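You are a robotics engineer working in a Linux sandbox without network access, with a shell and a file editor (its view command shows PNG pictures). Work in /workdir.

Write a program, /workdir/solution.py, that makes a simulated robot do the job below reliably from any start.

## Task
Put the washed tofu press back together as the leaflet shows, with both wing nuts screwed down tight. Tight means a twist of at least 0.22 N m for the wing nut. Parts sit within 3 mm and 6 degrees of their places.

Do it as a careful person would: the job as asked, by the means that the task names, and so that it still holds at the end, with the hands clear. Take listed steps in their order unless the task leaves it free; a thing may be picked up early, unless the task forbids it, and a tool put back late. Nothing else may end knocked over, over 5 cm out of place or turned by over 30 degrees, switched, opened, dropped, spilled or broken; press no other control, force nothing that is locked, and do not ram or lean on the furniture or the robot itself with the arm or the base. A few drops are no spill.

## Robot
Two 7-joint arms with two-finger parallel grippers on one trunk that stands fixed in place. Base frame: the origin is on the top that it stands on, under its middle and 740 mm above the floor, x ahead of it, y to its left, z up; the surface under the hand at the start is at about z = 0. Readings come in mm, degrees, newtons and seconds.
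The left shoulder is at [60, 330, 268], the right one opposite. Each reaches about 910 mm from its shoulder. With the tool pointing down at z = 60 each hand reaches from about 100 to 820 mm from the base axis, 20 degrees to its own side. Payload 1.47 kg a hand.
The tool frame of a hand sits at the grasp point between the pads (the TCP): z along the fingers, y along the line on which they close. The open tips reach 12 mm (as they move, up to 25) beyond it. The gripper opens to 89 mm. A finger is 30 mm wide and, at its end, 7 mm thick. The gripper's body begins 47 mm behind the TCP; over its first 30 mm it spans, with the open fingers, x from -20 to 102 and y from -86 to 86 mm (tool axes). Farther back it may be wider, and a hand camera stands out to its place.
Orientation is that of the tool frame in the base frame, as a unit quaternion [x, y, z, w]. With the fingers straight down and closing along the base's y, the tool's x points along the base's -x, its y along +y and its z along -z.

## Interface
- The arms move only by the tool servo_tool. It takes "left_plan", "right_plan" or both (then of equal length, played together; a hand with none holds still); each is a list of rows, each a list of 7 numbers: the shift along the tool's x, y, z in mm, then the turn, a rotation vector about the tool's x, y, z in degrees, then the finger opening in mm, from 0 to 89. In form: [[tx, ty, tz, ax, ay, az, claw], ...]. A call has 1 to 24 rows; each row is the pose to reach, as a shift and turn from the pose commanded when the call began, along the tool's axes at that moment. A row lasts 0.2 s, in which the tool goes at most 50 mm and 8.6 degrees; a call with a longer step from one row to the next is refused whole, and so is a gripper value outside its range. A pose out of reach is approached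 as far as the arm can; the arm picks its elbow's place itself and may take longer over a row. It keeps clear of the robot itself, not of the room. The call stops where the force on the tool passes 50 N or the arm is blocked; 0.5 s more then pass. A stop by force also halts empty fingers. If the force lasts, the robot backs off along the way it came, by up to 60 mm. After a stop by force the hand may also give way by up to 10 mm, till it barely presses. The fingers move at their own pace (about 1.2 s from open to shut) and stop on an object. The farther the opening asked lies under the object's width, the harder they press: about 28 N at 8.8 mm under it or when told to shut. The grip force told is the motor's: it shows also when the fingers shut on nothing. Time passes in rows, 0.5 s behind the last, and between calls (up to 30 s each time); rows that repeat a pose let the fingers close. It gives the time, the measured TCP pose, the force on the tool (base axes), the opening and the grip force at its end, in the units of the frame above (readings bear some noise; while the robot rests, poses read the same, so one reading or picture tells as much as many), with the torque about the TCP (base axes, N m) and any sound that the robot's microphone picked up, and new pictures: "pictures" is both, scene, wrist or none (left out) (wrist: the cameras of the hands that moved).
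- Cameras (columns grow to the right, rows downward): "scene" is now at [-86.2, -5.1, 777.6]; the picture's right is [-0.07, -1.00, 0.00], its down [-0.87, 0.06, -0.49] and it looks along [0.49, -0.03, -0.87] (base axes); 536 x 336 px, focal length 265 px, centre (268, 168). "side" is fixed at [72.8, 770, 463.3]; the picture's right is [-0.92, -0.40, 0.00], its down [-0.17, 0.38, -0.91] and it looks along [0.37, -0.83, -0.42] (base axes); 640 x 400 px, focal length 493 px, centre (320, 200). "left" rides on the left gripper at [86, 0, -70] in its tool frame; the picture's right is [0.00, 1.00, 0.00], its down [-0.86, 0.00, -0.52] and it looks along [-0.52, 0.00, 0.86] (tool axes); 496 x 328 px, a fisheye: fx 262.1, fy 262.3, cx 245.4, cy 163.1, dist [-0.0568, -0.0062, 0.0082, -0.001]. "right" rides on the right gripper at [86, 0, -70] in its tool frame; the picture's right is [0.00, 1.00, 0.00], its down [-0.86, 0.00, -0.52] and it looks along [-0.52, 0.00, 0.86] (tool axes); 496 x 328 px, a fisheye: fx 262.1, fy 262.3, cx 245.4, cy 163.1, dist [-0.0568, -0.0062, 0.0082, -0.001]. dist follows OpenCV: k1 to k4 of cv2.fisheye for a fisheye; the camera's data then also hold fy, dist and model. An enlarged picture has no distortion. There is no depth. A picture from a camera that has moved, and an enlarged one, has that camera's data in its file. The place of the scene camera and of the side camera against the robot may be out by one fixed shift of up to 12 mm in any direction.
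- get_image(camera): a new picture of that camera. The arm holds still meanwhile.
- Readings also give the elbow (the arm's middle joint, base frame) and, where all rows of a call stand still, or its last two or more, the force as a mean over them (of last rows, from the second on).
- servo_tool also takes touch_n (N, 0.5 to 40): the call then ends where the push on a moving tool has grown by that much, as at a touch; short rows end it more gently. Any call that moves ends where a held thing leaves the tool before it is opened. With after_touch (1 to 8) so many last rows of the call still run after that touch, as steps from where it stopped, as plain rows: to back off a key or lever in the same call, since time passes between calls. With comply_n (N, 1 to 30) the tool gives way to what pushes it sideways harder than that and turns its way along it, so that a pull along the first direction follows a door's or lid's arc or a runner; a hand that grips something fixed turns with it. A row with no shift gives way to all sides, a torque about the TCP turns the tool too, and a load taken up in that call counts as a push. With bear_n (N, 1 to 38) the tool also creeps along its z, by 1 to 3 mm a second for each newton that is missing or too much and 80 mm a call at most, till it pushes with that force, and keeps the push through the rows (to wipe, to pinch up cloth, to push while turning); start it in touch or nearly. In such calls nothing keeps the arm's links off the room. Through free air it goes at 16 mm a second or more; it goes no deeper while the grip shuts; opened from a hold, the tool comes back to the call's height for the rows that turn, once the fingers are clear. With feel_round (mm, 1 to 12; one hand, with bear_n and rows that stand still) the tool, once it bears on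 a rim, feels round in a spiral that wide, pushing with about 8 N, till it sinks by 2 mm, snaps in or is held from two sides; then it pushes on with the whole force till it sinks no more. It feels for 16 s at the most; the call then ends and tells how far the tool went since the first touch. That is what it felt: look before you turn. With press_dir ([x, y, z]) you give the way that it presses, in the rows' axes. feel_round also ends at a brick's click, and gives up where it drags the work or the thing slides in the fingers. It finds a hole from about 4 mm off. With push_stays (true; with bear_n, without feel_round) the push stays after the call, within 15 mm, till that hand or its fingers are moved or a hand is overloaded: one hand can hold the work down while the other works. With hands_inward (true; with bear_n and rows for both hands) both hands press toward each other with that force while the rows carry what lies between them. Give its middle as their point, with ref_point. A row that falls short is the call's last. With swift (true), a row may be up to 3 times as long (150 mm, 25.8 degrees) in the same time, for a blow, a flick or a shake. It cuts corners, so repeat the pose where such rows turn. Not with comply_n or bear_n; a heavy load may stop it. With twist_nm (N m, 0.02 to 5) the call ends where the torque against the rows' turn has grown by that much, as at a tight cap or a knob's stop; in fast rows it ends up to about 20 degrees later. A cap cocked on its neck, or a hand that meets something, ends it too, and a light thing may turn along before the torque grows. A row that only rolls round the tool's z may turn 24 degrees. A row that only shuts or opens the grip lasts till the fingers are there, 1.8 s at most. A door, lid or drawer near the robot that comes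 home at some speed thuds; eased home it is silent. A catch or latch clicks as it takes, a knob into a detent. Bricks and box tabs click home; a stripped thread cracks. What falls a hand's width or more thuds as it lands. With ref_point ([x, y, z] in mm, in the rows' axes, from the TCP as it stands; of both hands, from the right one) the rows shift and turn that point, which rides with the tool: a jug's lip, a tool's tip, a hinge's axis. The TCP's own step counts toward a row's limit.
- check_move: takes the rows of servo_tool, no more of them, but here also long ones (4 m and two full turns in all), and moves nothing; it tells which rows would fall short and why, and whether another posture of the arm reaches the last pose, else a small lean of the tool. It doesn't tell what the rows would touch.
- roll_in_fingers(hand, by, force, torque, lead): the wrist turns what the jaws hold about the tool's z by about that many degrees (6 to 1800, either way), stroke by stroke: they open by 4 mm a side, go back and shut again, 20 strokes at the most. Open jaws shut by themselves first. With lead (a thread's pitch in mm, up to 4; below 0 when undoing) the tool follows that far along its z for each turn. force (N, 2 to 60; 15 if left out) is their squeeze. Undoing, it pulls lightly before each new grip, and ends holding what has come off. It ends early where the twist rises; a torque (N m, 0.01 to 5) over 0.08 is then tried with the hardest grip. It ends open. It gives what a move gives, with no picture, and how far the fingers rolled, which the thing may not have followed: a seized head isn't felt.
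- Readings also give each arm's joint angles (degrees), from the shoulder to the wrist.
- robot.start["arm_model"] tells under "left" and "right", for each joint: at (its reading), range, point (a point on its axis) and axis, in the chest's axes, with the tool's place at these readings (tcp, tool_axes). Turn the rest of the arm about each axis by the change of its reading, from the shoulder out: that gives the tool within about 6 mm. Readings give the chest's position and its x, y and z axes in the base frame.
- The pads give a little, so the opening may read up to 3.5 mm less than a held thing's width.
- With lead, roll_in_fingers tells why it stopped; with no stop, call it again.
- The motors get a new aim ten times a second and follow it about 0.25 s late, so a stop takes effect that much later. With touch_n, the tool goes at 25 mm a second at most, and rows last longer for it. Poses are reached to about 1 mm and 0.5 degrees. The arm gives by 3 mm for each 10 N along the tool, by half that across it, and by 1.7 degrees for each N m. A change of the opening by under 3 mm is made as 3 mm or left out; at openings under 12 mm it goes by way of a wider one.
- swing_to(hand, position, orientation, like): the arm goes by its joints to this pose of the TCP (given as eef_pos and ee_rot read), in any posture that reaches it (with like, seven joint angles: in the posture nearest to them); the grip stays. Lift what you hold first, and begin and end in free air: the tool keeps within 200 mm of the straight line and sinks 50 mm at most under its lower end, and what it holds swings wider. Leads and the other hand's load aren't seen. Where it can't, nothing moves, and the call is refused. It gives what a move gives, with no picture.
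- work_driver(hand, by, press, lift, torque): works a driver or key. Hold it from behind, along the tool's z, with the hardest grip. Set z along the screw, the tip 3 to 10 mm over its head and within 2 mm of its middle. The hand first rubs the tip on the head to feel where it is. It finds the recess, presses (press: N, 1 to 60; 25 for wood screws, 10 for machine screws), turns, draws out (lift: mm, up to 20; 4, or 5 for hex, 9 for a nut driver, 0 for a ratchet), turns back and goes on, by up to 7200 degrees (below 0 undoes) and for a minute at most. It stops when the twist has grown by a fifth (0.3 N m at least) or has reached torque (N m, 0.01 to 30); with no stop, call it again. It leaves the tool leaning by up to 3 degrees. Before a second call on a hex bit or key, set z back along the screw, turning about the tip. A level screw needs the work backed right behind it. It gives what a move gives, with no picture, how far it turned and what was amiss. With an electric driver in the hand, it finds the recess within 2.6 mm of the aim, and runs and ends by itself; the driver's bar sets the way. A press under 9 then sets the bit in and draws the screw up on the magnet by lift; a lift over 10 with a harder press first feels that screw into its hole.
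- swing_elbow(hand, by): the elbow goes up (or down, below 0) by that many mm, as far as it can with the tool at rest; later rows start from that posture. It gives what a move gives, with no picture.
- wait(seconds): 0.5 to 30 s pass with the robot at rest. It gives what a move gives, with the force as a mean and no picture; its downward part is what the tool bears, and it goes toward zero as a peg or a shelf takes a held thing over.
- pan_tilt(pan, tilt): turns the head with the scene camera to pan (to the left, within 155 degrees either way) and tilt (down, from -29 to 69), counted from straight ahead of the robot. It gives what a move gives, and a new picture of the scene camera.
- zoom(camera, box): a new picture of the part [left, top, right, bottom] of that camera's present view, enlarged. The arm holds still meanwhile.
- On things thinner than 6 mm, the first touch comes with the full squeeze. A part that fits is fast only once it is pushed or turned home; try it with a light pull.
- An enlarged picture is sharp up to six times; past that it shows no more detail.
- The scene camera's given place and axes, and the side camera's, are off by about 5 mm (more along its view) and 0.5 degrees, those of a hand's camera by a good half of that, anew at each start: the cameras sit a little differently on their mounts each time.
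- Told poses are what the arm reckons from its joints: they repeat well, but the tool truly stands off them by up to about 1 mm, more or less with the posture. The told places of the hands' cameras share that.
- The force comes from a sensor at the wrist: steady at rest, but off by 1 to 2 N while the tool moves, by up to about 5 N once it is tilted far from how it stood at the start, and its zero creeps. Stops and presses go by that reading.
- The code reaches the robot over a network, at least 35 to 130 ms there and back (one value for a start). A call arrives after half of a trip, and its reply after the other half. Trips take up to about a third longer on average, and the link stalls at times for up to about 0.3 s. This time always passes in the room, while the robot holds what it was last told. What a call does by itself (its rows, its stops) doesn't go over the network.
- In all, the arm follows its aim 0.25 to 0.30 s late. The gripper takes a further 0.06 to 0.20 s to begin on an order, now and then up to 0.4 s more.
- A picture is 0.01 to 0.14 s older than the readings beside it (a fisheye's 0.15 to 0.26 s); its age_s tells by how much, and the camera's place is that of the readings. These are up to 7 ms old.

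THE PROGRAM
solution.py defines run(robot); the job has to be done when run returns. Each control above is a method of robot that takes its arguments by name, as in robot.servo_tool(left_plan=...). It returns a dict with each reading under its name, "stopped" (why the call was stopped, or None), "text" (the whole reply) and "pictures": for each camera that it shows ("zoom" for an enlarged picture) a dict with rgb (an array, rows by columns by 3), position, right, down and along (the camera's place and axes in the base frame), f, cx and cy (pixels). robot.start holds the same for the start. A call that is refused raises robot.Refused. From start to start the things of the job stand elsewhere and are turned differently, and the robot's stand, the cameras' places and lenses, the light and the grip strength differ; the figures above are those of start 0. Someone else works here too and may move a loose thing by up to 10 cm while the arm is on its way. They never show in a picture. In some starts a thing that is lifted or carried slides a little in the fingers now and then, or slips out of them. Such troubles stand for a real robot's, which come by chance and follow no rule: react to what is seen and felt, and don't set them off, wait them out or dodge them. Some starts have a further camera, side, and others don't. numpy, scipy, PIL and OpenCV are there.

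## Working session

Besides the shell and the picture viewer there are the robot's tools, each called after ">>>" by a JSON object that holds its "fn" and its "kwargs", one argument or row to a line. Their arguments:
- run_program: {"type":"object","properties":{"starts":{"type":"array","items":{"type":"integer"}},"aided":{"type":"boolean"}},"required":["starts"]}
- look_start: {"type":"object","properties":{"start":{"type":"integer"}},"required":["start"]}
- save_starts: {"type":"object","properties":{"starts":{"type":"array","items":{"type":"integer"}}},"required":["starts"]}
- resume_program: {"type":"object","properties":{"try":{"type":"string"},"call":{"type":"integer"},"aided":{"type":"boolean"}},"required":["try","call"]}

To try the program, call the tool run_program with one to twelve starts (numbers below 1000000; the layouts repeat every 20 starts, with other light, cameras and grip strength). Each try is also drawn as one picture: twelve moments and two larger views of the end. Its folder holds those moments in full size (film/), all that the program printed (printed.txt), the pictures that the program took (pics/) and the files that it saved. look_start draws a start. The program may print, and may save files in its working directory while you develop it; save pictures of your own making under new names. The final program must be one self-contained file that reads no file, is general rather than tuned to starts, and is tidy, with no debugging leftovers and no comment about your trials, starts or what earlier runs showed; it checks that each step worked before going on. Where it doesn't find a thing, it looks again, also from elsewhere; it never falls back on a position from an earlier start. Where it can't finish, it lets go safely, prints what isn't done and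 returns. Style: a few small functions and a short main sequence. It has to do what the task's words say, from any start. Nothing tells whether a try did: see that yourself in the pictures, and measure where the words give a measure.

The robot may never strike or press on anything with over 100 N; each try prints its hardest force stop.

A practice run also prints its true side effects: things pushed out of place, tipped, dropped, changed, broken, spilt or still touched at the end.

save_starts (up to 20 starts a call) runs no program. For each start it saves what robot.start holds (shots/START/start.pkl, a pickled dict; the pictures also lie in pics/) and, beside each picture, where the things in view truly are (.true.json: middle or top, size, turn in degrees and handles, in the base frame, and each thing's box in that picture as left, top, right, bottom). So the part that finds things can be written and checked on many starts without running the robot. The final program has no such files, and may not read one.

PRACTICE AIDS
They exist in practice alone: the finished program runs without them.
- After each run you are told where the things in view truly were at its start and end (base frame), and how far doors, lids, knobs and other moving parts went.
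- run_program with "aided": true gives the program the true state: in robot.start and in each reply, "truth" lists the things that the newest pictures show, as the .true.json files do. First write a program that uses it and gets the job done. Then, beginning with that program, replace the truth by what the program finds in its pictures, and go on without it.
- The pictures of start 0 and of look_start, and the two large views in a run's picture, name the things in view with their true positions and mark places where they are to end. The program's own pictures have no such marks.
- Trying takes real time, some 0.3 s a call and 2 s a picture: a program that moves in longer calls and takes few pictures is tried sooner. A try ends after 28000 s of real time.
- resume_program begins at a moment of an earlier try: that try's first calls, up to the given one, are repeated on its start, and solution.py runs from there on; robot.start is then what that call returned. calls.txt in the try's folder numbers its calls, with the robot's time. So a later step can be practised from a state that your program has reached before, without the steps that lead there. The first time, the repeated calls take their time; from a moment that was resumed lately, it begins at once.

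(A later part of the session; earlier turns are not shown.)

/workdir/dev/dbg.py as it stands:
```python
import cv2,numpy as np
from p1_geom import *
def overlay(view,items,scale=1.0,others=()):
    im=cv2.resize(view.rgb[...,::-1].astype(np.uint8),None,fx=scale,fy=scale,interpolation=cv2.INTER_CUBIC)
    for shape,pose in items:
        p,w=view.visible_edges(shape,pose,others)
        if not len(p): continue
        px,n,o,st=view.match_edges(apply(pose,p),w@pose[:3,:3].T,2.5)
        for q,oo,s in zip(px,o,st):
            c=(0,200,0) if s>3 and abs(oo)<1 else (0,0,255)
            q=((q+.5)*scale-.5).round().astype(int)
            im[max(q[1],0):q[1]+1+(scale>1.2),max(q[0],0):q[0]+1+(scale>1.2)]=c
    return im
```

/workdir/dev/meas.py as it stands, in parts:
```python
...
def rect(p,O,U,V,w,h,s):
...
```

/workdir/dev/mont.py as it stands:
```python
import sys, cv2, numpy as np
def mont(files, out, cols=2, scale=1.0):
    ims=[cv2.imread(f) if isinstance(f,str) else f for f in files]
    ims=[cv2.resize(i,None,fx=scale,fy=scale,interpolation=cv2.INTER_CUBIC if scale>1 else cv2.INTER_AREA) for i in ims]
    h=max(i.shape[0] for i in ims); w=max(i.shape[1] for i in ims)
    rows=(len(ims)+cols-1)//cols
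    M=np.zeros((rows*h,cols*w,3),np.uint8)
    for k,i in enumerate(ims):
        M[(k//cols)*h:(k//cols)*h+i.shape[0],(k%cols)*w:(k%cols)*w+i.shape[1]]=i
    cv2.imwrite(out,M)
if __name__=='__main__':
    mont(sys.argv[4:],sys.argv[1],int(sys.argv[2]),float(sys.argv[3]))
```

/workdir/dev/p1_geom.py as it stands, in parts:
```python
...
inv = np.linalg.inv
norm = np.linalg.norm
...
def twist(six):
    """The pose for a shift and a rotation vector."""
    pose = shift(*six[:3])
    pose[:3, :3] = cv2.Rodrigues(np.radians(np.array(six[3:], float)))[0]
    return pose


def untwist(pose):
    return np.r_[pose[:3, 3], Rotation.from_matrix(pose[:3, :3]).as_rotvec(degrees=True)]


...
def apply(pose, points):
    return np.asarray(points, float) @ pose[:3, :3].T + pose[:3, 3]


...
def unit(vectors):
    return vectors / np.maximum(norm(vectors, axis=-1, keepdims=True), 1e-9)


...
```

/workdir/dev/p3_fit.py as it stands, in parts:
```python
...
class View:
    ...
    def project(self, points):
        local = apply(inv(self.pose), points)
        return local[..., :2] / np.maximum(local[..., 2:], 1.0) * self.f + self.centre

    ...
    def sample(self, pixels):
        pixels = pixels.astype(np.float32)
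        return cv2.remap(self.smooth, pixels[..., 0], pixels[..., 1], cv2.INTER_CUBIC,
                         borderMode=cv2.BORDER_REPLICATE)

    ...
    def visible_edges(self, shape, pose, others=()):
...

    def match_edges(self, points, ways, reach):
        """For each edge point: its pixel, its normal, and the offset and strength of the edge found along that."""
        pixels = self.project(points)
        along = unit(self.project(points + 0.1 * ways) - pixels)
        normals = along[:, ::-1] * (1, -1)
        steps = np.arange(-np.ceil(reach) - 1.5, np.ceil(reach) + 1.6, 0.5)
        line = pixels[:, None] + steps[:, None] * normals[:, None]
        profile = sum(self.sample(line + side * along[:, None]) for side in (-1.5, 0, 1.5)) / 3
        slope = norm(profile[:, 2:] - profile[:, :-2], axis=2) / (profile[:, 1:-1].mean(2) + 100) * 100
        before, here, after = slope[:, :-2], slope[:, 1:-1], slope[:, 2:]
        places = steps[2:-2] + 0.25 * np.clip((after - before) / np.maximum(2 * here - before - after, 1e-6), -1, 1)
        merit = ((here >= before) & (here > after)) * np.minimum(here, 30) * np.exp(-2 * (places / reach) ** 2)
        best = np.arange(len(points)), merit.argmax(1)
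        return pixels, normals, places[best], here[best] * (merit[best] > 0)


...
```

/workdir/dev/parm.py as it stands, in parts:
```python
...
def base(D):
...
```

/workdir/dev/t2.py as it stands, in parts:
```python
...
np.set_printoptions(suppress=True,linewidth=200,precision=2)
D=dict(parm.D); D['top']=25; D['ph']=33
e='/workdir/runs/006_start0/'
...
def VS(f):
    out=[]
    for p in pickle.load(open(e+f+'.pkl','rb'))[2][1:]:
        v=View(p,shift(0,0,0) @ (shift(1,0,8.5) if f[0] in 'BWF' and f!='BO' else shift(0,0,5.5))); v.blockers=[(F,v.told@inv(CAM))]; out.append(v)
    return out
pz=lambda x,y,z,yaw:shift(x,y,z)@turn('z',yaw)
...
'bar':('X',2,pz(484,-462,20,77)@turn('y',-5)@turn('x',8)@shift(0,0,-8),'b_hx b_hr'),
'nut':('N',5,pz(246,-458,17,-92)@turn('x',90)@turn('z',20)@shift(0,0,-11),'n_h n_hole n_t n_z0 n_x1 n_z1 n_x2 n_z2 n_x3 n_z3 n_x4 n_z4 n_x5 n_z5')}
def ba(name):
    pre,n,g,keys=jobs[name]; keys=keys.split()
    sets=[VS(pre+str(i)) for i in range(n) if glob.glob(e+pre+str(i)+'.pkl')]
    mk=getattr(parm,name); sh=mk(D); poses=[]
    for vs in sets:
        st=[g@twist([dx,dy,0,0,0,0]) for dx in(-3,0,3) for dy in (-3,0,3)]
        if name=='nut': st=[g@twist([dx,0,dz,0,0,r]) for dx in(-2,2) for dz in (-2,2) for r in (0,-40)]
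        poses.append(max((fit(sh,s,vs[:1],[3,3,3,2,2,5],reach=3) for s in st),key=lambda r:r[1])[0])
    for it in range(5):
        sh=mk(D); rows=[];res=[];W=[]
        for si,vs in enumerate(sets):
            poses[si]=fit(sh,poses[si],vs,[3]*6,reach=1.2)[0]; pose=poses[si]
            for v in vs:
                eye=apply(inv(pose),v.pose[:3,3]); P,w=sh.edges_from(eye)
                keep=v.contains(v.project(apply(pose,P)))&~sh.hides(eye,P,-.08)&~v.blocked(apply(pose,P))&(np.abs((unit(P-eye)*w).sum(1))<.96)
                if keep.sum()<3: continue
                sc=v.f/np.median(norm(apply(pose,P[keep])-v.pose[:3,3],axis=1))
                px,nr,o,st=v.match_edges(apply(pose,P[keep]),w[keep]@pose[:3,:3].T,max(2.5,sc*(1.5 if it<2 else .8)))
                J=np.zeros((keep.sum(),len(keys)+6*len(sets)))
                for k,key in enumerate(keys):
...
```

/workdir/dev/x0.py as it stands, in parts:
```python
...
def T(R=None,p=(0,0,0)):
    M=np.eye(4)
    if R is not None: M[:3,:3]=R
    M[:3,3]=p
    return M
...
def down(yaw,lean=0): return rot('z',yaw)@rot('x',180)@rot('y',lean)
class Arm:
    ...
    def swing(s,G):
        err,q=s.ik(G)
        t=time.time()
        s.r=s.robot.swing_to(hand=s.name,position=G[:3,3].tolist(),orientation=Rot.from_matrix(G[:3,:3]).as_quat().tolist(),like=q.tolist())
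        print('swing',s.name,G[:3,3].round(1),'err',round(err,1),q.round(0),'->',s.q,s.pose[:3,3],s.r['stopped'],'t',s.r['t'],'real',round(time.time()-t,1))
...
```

View /workdir/tmp/a.png

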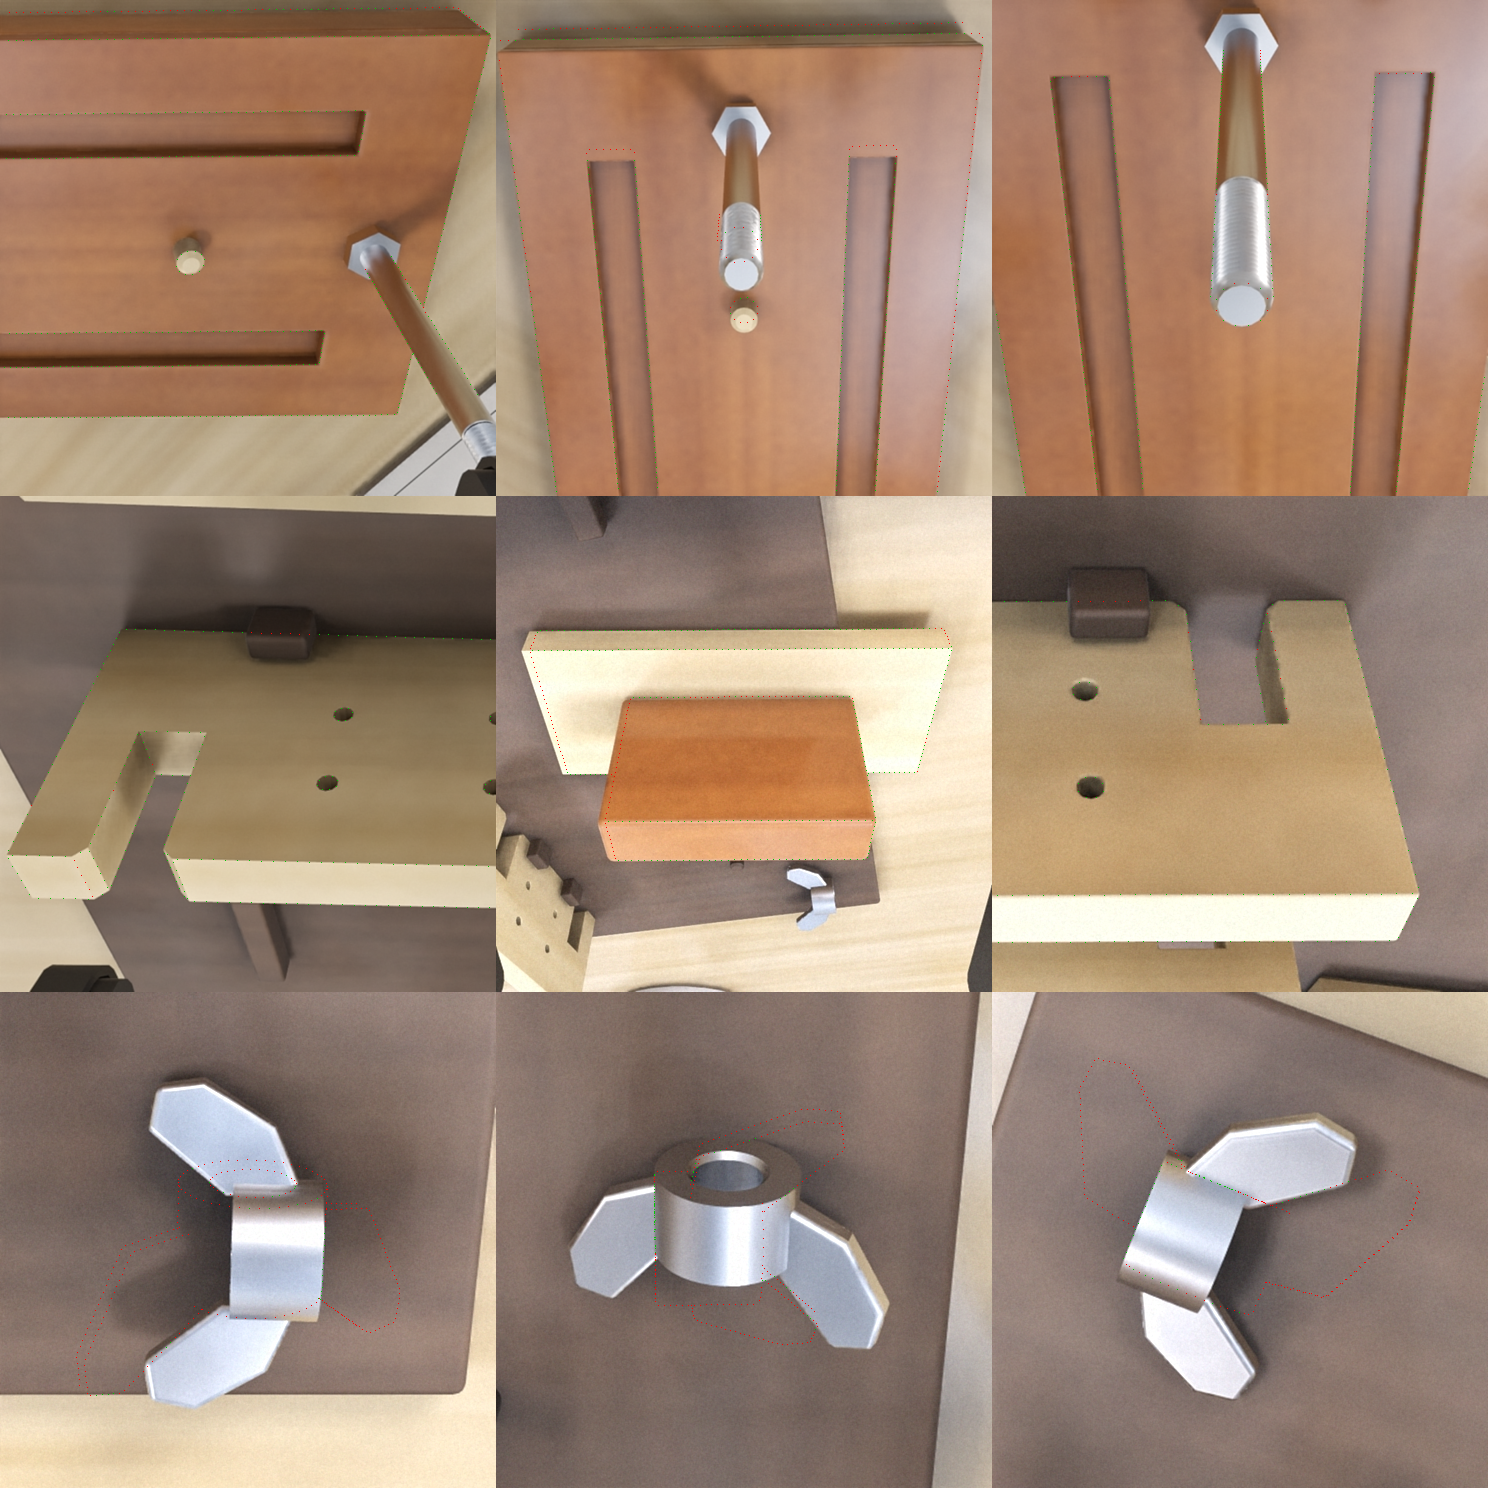

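```bash
cd /workdir/dev; python3 - <<'E'
s=open('p3_fit.py').read()
a=s.index('    def match_edges')
s=s[:a]+'''    def slopes(self, points, ways, reach):
        """How sharply the colour changes across each edge point, in steps of half a pixel to either side."""
        pixels = self.project(points)
        along = unit(self.project(points + 0.1 * ways) - pixels)
        normals = along[:, ::-1] * (1, -1)
        steps = np.arange(-np.ceil(reach) - 1.5, np.ceil(reach) + 1.6, 0.5)
        line = pixels[:, None] + steps[:, None] * normals[:, None]
        profile = sum(self.sample(line + side * along[:, None]) for side in (-1.5, 0, 1.5)) / 3
        slope = norm(profile[:, 2:] - profile[:, :-2], axis=2) / (profile[:, 1:-1].mean(2) + 100) * 100
        return pixels, normals, steps[1:-1], slope

    def match_edges(self, points, ways, reach):
        """For each edge point: its pixel, its normal, and the offset and strength of the edge found along that."""
        pixels, normals, steps, slope = self.slopes(points, ways, reach)
        before, here, after = slope[:, :-2], slope[:, 1:-1], slope[:, 2:]
        places = steps[1:-1] + 0.25 * np.clip((after - before) / np.maximum(2 * here - before - after, 1e-6), -1, 1)
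        merit = ((here >= before) & (here > after)) * np.minimum(here, 30) * np.exp(-2 * (places / reach) ** 2)
        best = np.arange(len(points)), merit.argmax(1)
        return pixels, normals, places[best], here[best] * (merit[best] > 0)

    def sensitivity(self, pose, points, pixels, normals):
        """Pixels that each edge point moves along its normal for each mm and degree of the pose."""
        moved = [self.project(apply(pose @ twist(0.05 * step), points)) for step in np.eye(6)]
        return np.stack([((m - pixels) * normals).sum(1) / 0.05 for m in moved], 1)

    def scale_at(self, points):
        return self.f / np.median(apply(inv(self.pose), points)[:, 2])


def search(shape, guess, view, spread, others=()):
    """The pose within about twice the spread of the guess whose edges meet the most contrast."""
    points, ways = view.visible_edges(shape, guess, others)
    if len(points) < 12:
        return guess
    random = np.random.default_rng(0)
    chosen = random.permutation(len(points))[:250]
    points, ways = points[chosen], ways[chosen]
    world, turned = apply(guess, points), ways @ guess[:3, :3].T
    rows = view.sensitivity(guess, points, *view.slopes(world, turned, 1)[:2]) * spread
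    reach = float(np.clip(2.5 * np.percentile(norm(rows, axis=1), 90), 3, 80))
    _, _, steps, slope = view.slopes(world, turned, reach)
    contrast = np.clip((slope - 1.5) / 9, 0, 1).astype(np.float32) ** 0.7
    tries, width = random.normal(size=(3000, 6)), reach / 6
    for _ in range(6):
        size = 2 * int(width) + 1
        soft = cv2.blur(cv2.dilate(contrast, np.ones((1, size))), (size, 1))
        soft -= soft.mean(1, keepdims=True)
        columns = np.clip(np.round((tries @ rows.T - steps[0]) * 2), 0, len(steps) - 1).astype(int)
        score = soft[np.arange(len(points)), columns].mean(1) - 0.004 * (tries ** 2).sum(1)
        best = tries[np.argsort(-score)[:25]]
        width *= 0.6
        wander = np.linalg.cholesky(inv(rows.T @ rows / len(rows) / max(width, 0.5) ** 2 + 4 * np.eye(6)))
        tries = np.vstack([best, np.repeat(best, 40, 0) + 0.6 * random.normal(size=(1000, 6)) @ wander.T])
    return guess @ twist(best[0] * spread)


def fit(shape, guess, views, spread, others=()):
    """Finds a pose near the guess from the edges in the views, of which the first should be the widest.

    spread tells how far the guess may be out along and about the shape's axes.
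    Gives the pose, the share of its edges that were found, and the information that the edges held.
    """
    spread = np.array(spread, float)
    prior = np.diag(1.0 / spread ** 2)
    pose, share, information = search(shape, guess, views[0], spread, others), 0.0, np.zeros((6, 6))
    for stage in range(6):
        if stage % 3 == 0:
            edges = [view.visible_edges(shape, pose, others) for view in views]
        rows, offsets, weights, limits, hits = [], [], [], [], []
        for view, (points, ways) in zip(views, edges):
            if len(points) == 0:
                continue
            scale = view.scale_at(apply(pose, points))
            width = max(2.0, 0.45 * scale) * (1 + 2 * 0.5 ** stage)
            pixels, normals, offset, strength = view.match_edges(apply(pose, points), ways @ pose[:3, :3].T, width)
            rows.append(view.sensitivity(pose, points, pixels, normals))
            offsets.append(offset)
            weights.append(np.clip((strength - 1.5) / 6, 0, 1))
            limits.append(np.full(len(offset), width / 4))
            hits.append((strength > 3) & (np.abs(offset) < max(1.0, 0.3 * scale)))
        if sum(map(len, rows)) < 12:
            return guess, 0.0, information
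        rows, offsets, weights, limits = map(np.concatenate, (rows, offsets, weights, limits))
        step = np.zeros(6)
        for loose in (3, 1.5, 1, 1):
            weight = weights / (1 + ((offsets - rows @ step) / (loose * limits)) ** 2) / (2 * limits) ** 2
            information = (rows.T * weight) @ rows
            step = np.linalg.solve(information + prior,
                                   rows.T @ (weight * offsets) - prior @ untwist(inv(guess) @ pose))
        pose, share = pose @ twist(step), np.concatenate(hits).mean()
    return pose, share, information
'''
open('p3_fit.py','w').write(s)
s=open('t2.py').read()
s=s.replace("D['top']=25; D['ph']=33","D.update(top=24,ph=31.5,gy=37.1,gw=6.7,gl=96,px=50,sx=104,b_hx=104,b_hr=5,d_t=10,d_bx=40,d_by=10,l_c=2,s_c=2,l_hx1=15,l_hx2=45,f_hx=50,f_sp=15,f_sl=21)")
s=s.replace("pz(246,-458,17,-92)","pz(246,-458,17,178)")
s=s.replace("st=[g@twist([dx,dy,0,0,0,0]) for dx in(-3,0,3) for dy in (-3,0,3)]","st=[g]").replace("[g@twist([dx,0,dz,0,0,r]) for dx in(-2,2) for dz in (-2,2) for r in (0,-40)]","[g@twist([0,0,0,0,0,r]) for r in (0,-40)]")
s=s.replace("[3,3,3,2,2,5],reach=3)","[4,4,3,1,1,5 if name=='nut' else 1])").replace("vs,[3]*6,reach=1.2)","vs,[.5]*6)")
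open('t2.py','w').write(s)
E
time python3 t2.py base floor long short lid bar nut; python3 - <<'E'
import pickle
from mont import mont
L=lambda n:pickle.load(open('/workdir/tmp/%s.pkl'%n,'rb'))
mont([L('nut')[0],L('nut')[1],L('nut')[2],L('nut')[3],L('base')[31],L('base')[33]],'/workdir/tmp/a.png',3,1.15)
E
```

```text
base {'top': 23.46, 'gy': 37.15, 'gw': 6.7, 'gl': 95.95, 'px': 50.09, 'pr': 4.22, 'ph': 31.23, 'sx': 104.29, 'sr': 3.96} rms 0.33
    [-2.29  2.36 -0.44  0.25  0.06  0.07]
    [ 1.15 -0.71  0.77  0.12  0.06  0.1 ]
    [-2.17 -0.83  0.55  0.1   0.27  0.11]
    [ 1.22  2.33  0.36  0.1  -0.08  0.11]
    [-2.32  2.11 -0.33  0.17  0.15  0.1 ]
    [-1.77  1.45  1.19  0.25 -0.03  0.06]
    [-2.31 -0.91  0.66  0.13  0.29  0.11]
    [ 1.14  2.45  0.43  0.13 -0.12  0.11]
floor {'f_hx': 50.11, 'f_hr': 4.65, 'f_sp': 15.07, 'f_sw': 1.39, 'f_sl': 20.83} rms 0.59
    [ 1.43  2.22  1.9  -0.   -0.45  0.45]
    [-1.15  2.04  1.63 -0.29 -0.43  0.37]
long {'l_ni': 69.72, 'l_no': 82.21, 'l_nz': 30.01, 'l_c': 1.97, 'l_hx1': 15.0, 'l_hx2': 44.97, 'l_hz1': 23.99, 'l_hz2': 41.99, 'l_hr': 1.92} rms 0.35
    [ 1.64 -1.97  1.42 -0.39  0.01 -0.14]
    [-1.55 -1.11  1.05  0.   -0.05 -0.11]
    [ 1.78 -1.92  1.76 -0.4   0.   -0.17]
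short {'s_ni': 30.66, 's_no': 43.51, 's_nz': 25.89, 's_c': 2.06, 's_hx': 14.0, 's_hz1': 19.29, 's_hz2': 37.36, 's_hr': 2.01} rms 0.39
    [-2.07 -5.07 -0.61 -0.32 -0.03  0.09]
    [-3.56 -3.66 -1.55 -0.1   0.05 -0.01]
lid {'d_t': 11.69, 'd_bx': 39.19, 'd_by': 9.57} rms 0.41
    [ 1.84  4.37 -0.19  3.08  0.17  0.21]
    [-2.63  1.59 -0.33 -0.13 -0.25  0.16]
    [-3.17 -1.13 -1.51 -1.03  0.33  0.12]
bar {'b_hx': 104.13, 'b_hr': 4.98} rms 0.35
    [ 0.37  0.8  -2.62  0.54  0.26  0.15]
    [ 0.87  2.23 -2.1   0.51  0.42  0.26]
nut {'n_h': 11.29, 'n_hole': 4.68, 'n_t': 1.36, 'n_z0': 3.21, 'n_x1': 15.94, 'n_z1': 6.21, 'n_x2': 21.32, 'n_z2': 15.39, 'n_x3': 20.4, 'n_z3': 21.03, 'n_x4': 15.26, 'n_z4': 22.14, 'n_x5': 7.65, 'n_z5': 12.77} rms 0.92
    [ 2.39 -5.25  1.74  0.24 -0.01  0.62]
    [-2.79 -1.33  2.36  0.57  0.12 -1.53]
    [-3.65 -2.98 -1.56  0.13 -0.19 -2.54]
    [ 2.22 -3.99 -1.34  0.27  0.25 -3.24]
real	0m18.002s
user	0m30.147s
sys	0m0.399s
```

View /workdir/tmp/a.png

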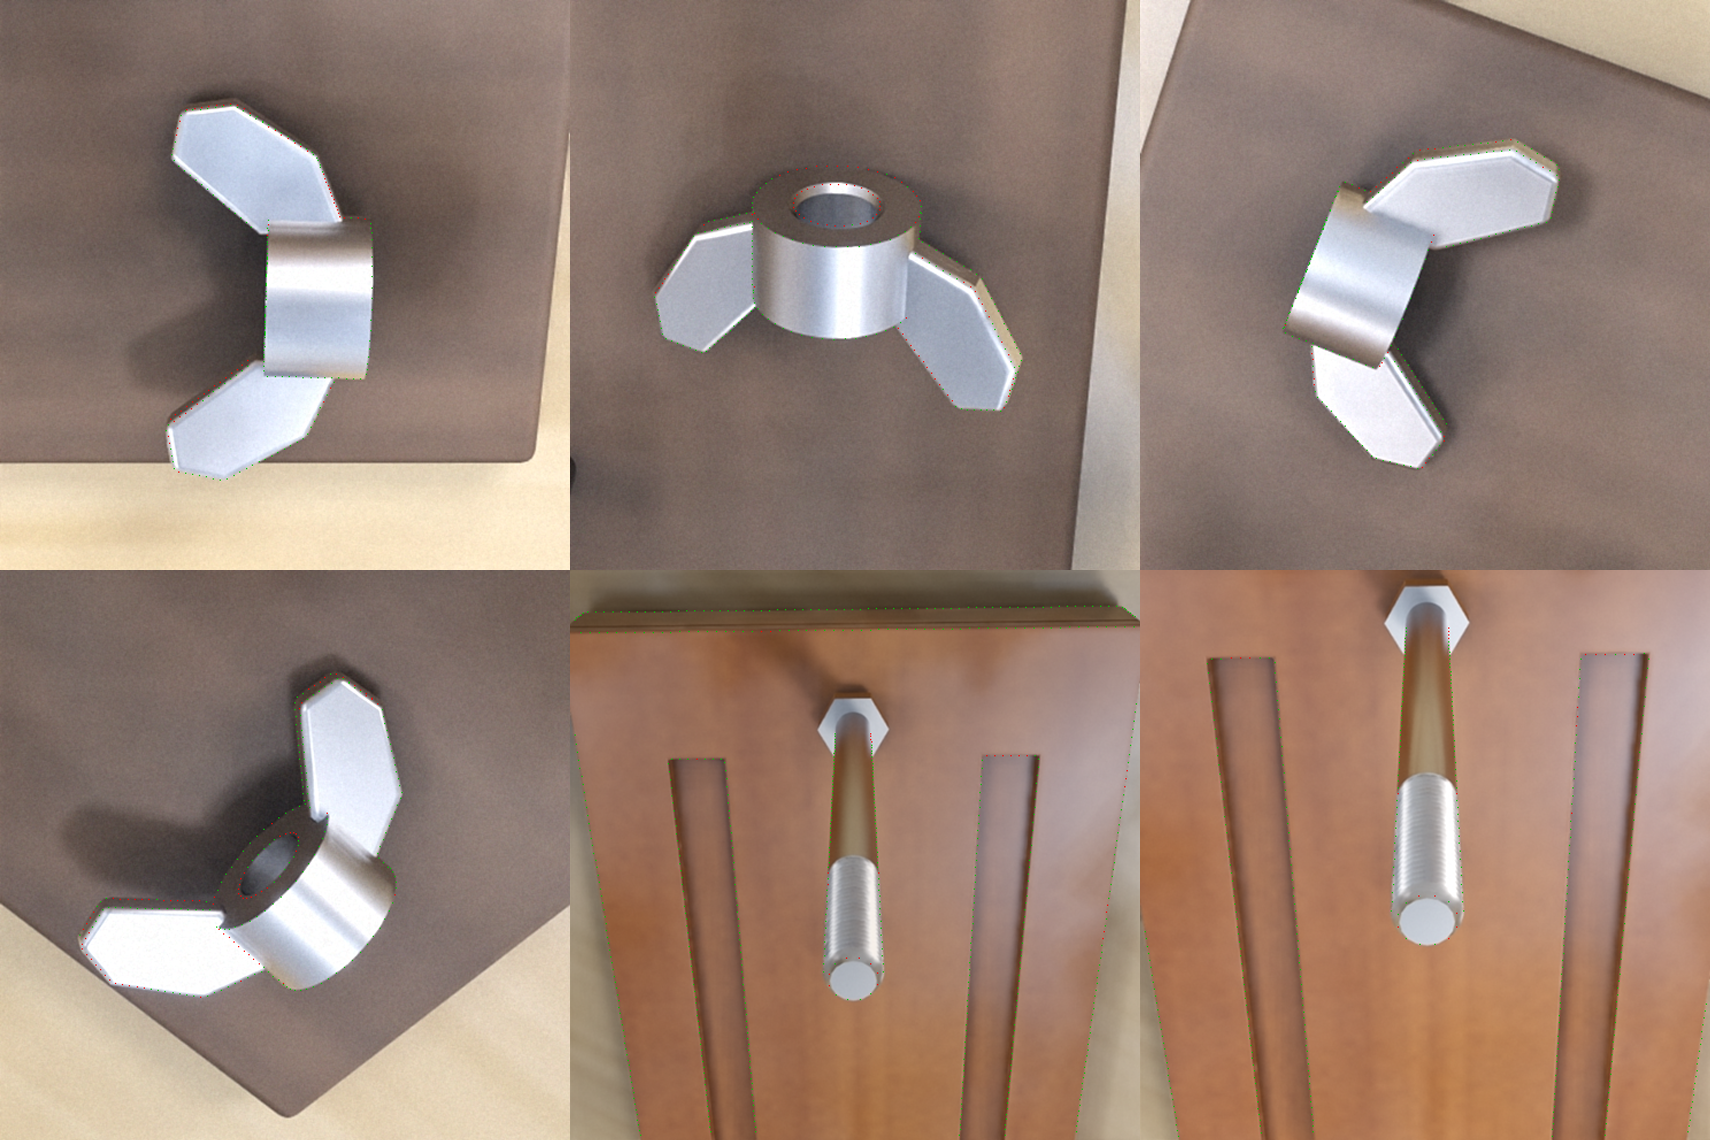

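```bash
cd /workdir/dev; cat > t3.py <<'E'
from meas import *
from mont import mont
from scipy.spatial.transform import Rotation as Rot
ims=[]
for f,ax in (('G24_12',0),('G-66_89',1),('G-66_40',1),('G-66_12',1)):
    pos,q,ps=pickle.load(open(d+f+'.pkl','rb')); R=Rot.from_quat(q).as_matrix()
    ims.append(rect(ps[0],np.array(pos)-R[:,2]*100,R[:,ax],-R[:,2],220 if ax==0 else 190,280,2.2))
mont(ims,'/workdir/tmp/a.png',4,1)
E
python3 t3.py; cat > t4.py <<'E'
from t2 import *
import t2
D.update(top=23.5,ph=31.2,gy=37,gl=95.7,gw=6.65)
sh=parm.base(D); g=pz(351,-34,0,34.4)
obs=[]
for i in range(8):
    vs=VS('B%d'%i); p,s,I=fit(sh,g,vs[:3],[4,4,3,1,1,1]); obs.append((vs[0].told,inv(vs[0].pose)@p,I)); print(i,round(s,2),np.sqrt(np.diag(inv(I))))
def cal(obs):
    def res(x):
        B=g@twist([x[6],x[7],0,0,0,x[8]]); r=[x[:6]/[3,3,5,.3,.3,.3]]
        for told,rel,I in obs:
            C=inv(I)+np.diag([.15,.15,.15,.03,.03,.03])**2
            r.append(np.linalg.solve(np.linalg.cholesky(C),untwist(inv(B)@told@twist(x[:6])@rel)))
        return np.concatenate(r)
    x=least_squares(res,np.zeros(9)).x; return x
for sel in (range(8),(1,2,3),(1,2,3,0),(0,5,6,7)):
    x=cal([obs[i] for i in sel]); print(list(sel),x)
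    B=g@twist([x[6],x[7],0,0,0,x[8]])
    print(np.array([untwist(inv(B)@told@twist(x[:6])@rel) for told,rel,I in obs]))
E
python3 t4.py
```

```text
0 0.99 [0.04 0.02 0.05 0.03 0.06 0.01]
1 0.87 [0.02 0.04 0.05 0.03 0.03 0.02]
2 0.95 [0.03 0.02 0.06 0.02 0.03 0.01]
3 0.96 [0.04 0.02 0.06 0.02 0.03 0.01]
4 0.97 [0.03 0.02 0.07 0.02 0.05 0.01]
5 0.94 [0.03 0.05 0.04 0.02 0.03 0.03]
6 0.96 [0.03 0.01 0.05 0.02 0.02 0.01]
7 0.97 [0.03 0.01 0.05 0.02 0.02 0.01]
[0, 1, 2, 3, 4, 5, 6, 7] [ 0.08 -1.01  8.48  0.11 -0.13  0.19 -0.47  0.58 -0.11]
[[-0.21  0.13 -0.2   0.14 -0.04  0.03]
 [ 0.02  0.2   0.08  0.17  0.05  0.  ]
 [-0.07  0.21  0.11  0.1   0.03 -0.01]
 [ 0.11  0.13 -0.13  0.11  0.15 -0.  ]
 [ 0.04 -0.36  0.07  0.06  0.16  0.02]
 [ 0.23 -0.46  0.14  0.15  0.04 -0.04]
 [-0.34  0.12  0.18  0.14  0.04 -0.01]
 [ 0.16  0.24 -0.17  0.13  0.08  0.  ]]
[1, 2, 3] [-0.31 -1.58  8.45  0.02 -0.05  0.08 -0.44  0.77  0.02]
[[-0.28 -0.14 -0.17  0.23  0.03  0.  ]
 [-0.01  0.11  0.04  0.08  0.04  0.  ]
 [-0.06 -0.02  0.1   0.09  0.12 -0.01]
 [ 0.03 -0.01 -0.14  0.12  0.06 -0.  ]
 [-0.19 -0.44  0.1   0.14  0.24 -0.  ]
 [ 0.22 -0.72  0.06  0.24  0.01 -0.05]
 [-0.23 -0.11  0.17  0.13  0.13 -0.01]
 [-0.01  0.1  -0.18  0.14 -0.    0.  ]]
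[1, 2, 3, 0] [-0.2  -1.21  8.39  0.08 -0.09  0.14 -0.5   0.73 -0.05]
[[-0.14 -0.04 -0.11  0.17  0.    0.01]
 [ 0.    0.13  0.14  0.14  0.04  0.  ]
 [ 0.02  0.09  0.18  0.09  0.06 -0.01]
 [ 0.08 -0.04 -0.07  0.12  0.12 -0.01]
 [ 0.02 -0.47  0.16  0.08  0.2   0.01]
 [ 0.33 -0.7   0.16  0.18  0.03 -0.04]
 [-0.22  0.01  0.25  0.13  0.07 -0.01]
 [ 0.1   0.06 -0.11  0.14  0.06  0.  ]]
[0, 5, 6, 7] [-0.25 -0.84  8.45  0.17 -0.07  0.1  -0.49  0.52 -0.02]
[[-0.18  0.07 -0.17  0.08  0.02  0.02]
 [ 0.    0.4   0.06  0.22  0.04  0.01]
 [ 0.1   0.28  0.07  0.1  -0.02  0.  ]
 [-0.02  0.19 -0.17  0.12  0.2   0.  ]
 [-0.05 -0.53  0.1   0.    0.22  0.02]
 [ 0.3  -0.51  0.08  0.09  0.01 -0.04]
 [-0.23  0.19  0.13  0.14 -0.01 -0.  ]
 [ 0.08  0.31 -0.22  0.13  0.14  0.01]]
```

View /workdir/tmp/a.png

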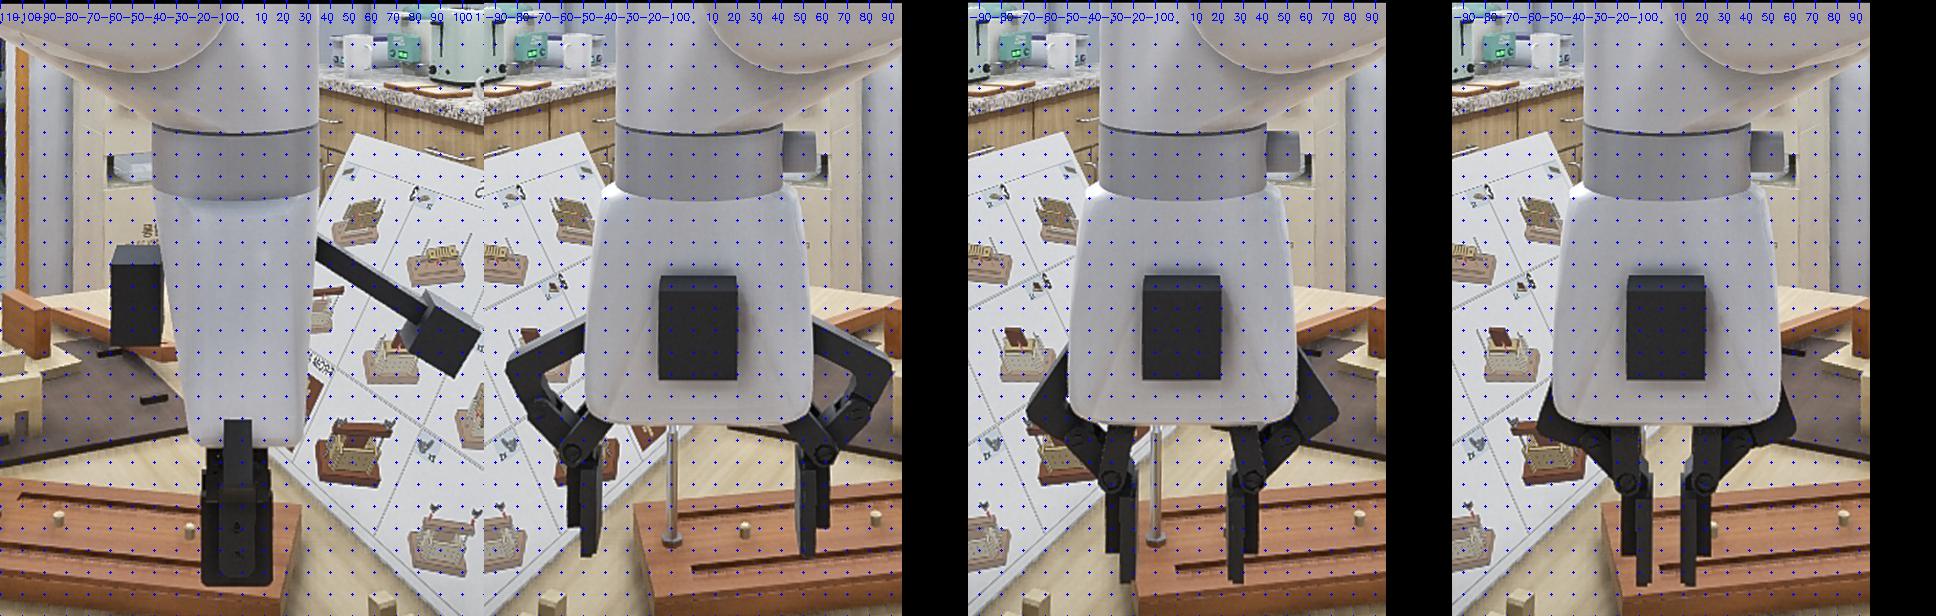

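```bash
cd /workdir
python3 - <<'E'
import pickle,numpy as np,glob
from scipy.spatial.transform import Rotation as Rot
np.set_printoptions(suppress=True,linewidth=200,precision=3)
ps=[];rs=[]
for f in sorted(glob.glob('runs/006_start0/[BWFSDXN]*.pkl')):
    pos,q,pp=pickle.load(open(f,'rb'))[:3]; p=pp[0]
    R=Rot.from_quat(q).as_matrix()
    ps.append(R.T@(p['position']-pos)); rs.append(R.T@np.array([p['right'],p['down'],p['along']]).T)
print(np.mean(ps,0),np.std(ps,0)); print(np.mean(rs,0).round(4).tolist(),np.std(rs,0).max())
E
cat dev/x0.py - > solution.py <<'E'
CAM=T(Rot.from_matrix(np.array([[0,1,0],[-.856,0,-.517],[-.517,0,.856]]).T).as_matrix(),[86.2,0,-70.5])
def run(robot):
    L=Arm(robot,'left'); R=Arm(robot,'right')
    L.swing(T(down(0),[400,150,250]))
    def rep(tag,r):
        p=robot.get_image(camera='left')['pictures']['left']
        C=T(Rot.from_matrix(np.array([p['right'],p['down'],p['along']]).T).as_matrix(),p['position'])@np.linalg.inv(CAM)
        print(tag,r['left_eef_pos'],C[:3,3],Rot.from_matrix(C[:3,:3]@down(0).T).as_rotvec(degrees=True),r['left_force'],r['t'])
    rep('s',L.r)
    rep('w',robot.wait(seconds=1))
    for row in [[0,0,0]]*1+[[.3,0,0]]*3+[[-.3,0,0]]*3+[[0,.3,0]]*3+[[0,-.3,0]]*3+[[0,0,10]]*4+[[0,0,-10]]*2:
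        rep(row,robot.servo_tool(left_plan=[row+[0,0,0,89]]))
    for row in [[0,0,.2]]*3+[[0,0,-.2]]*3+[[.2,0,0]]*2+[[0,0,90]]*0:
        rep(row,robot.servo_tool(left_plan=[[0,0,0]+row+[89]]))
    r=robot.check_move(left_plan=[[-250,-100,200,0,0,0,89],[-300,-130,240,0,0,0,89]]); print({k:v for k,v in r.items()})
    r=robot.check_move(left_plan=[[0,0,20,0,0,0,89]]); print({k:v for k,v in r.items()})
    r=robot.servo_tool(left_plan=[[0,0,0,0,0,0,89]]*3); print(r)
E
sed -i 's/^        print(.swing.*$/        if s.r["stopped"]: print("stopped",s.r["stopped"])/; s/^        print(.move.*$/        pass/' solution.py
```

```text
[ 86.114   0.241 -70.381] [0.62  0.563 0.342]
[[-0.0011, -0.8558, -0.5173], [1.0, -0.0012, -0.0], [-0.0006, -0.5173, 0.8558]] 0.002102746225861143
```

>>> {"fn": "run_program", "kwargs": {
  "starts": [0]
}}

```text
start 0: the program ran to its end; ended at 36 s after 61 calls; force stops 0; side effects: none; picture: runs/007_start0/film.png
truly, at the start (base frame, mm): tofu press base middle [351.0, -34.0, 68.0], turned 34.0 degrees; slotted floor middle [187.0, 252.0, 11.0], turned 85.0 degrees; long side wall middle [363.0, 275.0, 38.0], turned -92.0 degrees; short end wall middle [292.0, -261.0, 36.0], turned 0.0 degrees; long side wall middle [443.0, 272.0, 38.0], turned -92.0 degrees; short end wall middle [292.0, -326.0, 36.0], turned 0.0 degrees; pressing lid middle [382.0, -452.0, 41.0], turned -103.0 degrees; cross bar middle [484.0, -462.0, 20.0], turned 77.0 degrees; wing nut middle [172.0, 116.0, 9.0], turned 171.0 degrees; wing nut middle [246.0, -458.0, 17.0], turned 178.0 degrees; tofu press leaflet middle [622.0, -40.0, 133.0], turned -90.0 degrees; second tofu press board middle [357.0, -357.0, 9.0], turned -90.0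 degrees; first tofu press board middle [348.0, 276.0, 9.0], turned -92.0 degrees
truly, at the end (base frame, mm): tofu press base middle [351.0, -34.0, 68.0], turned 34.0 degrees; slotted floor middle [187.0, 252.0, 11.0], turned 85.0 degrees; long side wall middle [363.0, 275.0, 38.0], turned -92.0 degrees; short end wall middle [292.0, -261.0, 36.0], turned 0.0 degrees; long side wall middle [443.0, 272.0, 38.0], turned -92.0 degrees; short end wall middle [292.0, -326.0, 36.0], turned 0.0 degrees; pressing lid middle [382.0, -452.0, 41.0], turned -103.0 degrees; cross bar middle [484.0, -462.0, 20.0], turned 77.0 degrees; wing nut middle [172.0, 116.0, 9.0], turned 171.0 degrees; wing nut middle [246.0, -458.0, 17.0], turned 178.0 degrees; first tofu press board middle [348.0, 276.0, 9.0], turned -92.0 degrees; tofu press leaflet middle [622.0, -40.0, 133.0], turned -90.0 degrees; second tofu press board middle [357.0, -357.0, 9.0], turned -90.0 degrees
0.02 -0.06 -0.22] [0.0, -0.2, -0.1] 33.4
[0.2, 0, 0] [400.1, 150.3, 230.0] [399.28 150.05 229.91] [ 0.02 -0.06 -0.22] [0.1, -0.2, 0.0] 34.4
{'stopped': None, 'text': 'left hand would fall short: row 1, 2 (row 1: joint 2, 4 at its end (1 is at the shoulder); short by 55.0 mm and 0.0 degrees; no clear posture reaches the last pose from here)', 'left hand would fall short': 'row 1, 2 (row 1: joint 2, 4 at its end (1 is at the shoulder); short by 55.0 mm and 0.0 degrees; no clear posture reaches the last pose from here)', 'pictures': {}}
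{'stopped': None, 'text': 'every row is in reach', 'every row is in reach': '', 'pictures': {}}
{'stopped': None, 'text': "t: 36.2\nleft_eef_pos: [400.1, 150.4, 230.0]\nleft_ee_rot: [1.0, -0.002, 0.001, -0.001]\nleft_force: [0.1, -0.2, -0.1]\nleft_mean force: [-0.05, -0.14, -0.13]\nleft_wrist_torque: [0.03, 0.01, 0.0]\nleft_finger_gap: 88.9\nleft_finger_force: 0.0\nleft_joint angles: [28.2, -16.3, -0.2, 133.4, -0.2, 62.9, 27.9]\nleft_elbow: [31.7, 345.1, 564.0]\nright_eef_pos: [426.6, -178.1, 266.2]\nright_ee_rot: [-0.001, 1.0, 0.001, -0.001]\nright_force: [-0.1, 0.0, 0.0]\nright_mean force: [0.04, -0.06, 0.02]\nright_wrist_torque: [0.01, -0.01, 0.0]\nright_finger_gap: 88.9\nright_finger_force: 0.2\nright_joint angles: [82.1, -26.1, -51.0, 125.6, -20.8, 72.7, -139.5]\nright_elbow: [86.9, -434.1, 545.8]\nleft joints allow a turn about the tool's z of: [210.0, -150.0]\nchest position: [0.1, 0.1, 267.9]\nchest axes: [[1.0, 0.0, 0.0], [0.0, 1.0, 0.0], [0.0, 0.0, 1.0]]\nhead pan, tilt: [-3.9, 60.4]", 't': 36.2, 'left_eef_pos': [400.1, 150.4, 230.0], 'left_ee_rot': [1.0, -0.002, 0.001, -0.001], 'left_force': [0.1, -0.2, -0.1], 'left_mean force': [-0.05, -0.14, -0.13], 'left_wrist_torque': [0.03, 0.01, 0.0], 'left_finger_gap': 88.9, 'left_finger_force': 0.0, 'left_joint angles': [28.2, -16.3, -0.2, 133.4, -0.2, 62.9, 27.9], 'left_elbow': [31.7, 345.1, 564.0], 'right_eef_pos': [426.6, -178.1, 266.2], 'right_ee_rot': [-0.001, 1.0, 0.001, -0.001], 'right_force': [-0.1, 0.0, 0.0], 'right_mean force': [0.04, -0.06, 0.02], 'right_wrist_torque': [0.01, -0.01, 0.0], 'right_finger_gap': 88.9, 'right_finger_force': 0.2, 'right_joint angles': [82.1, -26.1, -51.0, 125.6, -20.8, 72.7, -139.5], 'right_elbow': [86.9, -434.1, 545.8], "left joints allow a turn about the tool's z of": [210.0, -150.0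], 'chest position': [0.1, 0.1, 267.9], 'chest axes': [[1.0, 0.0, 0.0], [0.0, 1.0, 0.0], [0.0, 0.0, 1.0]], 'head pan, tilt': [-3.9, 60.4], 'pictures': {}}
```

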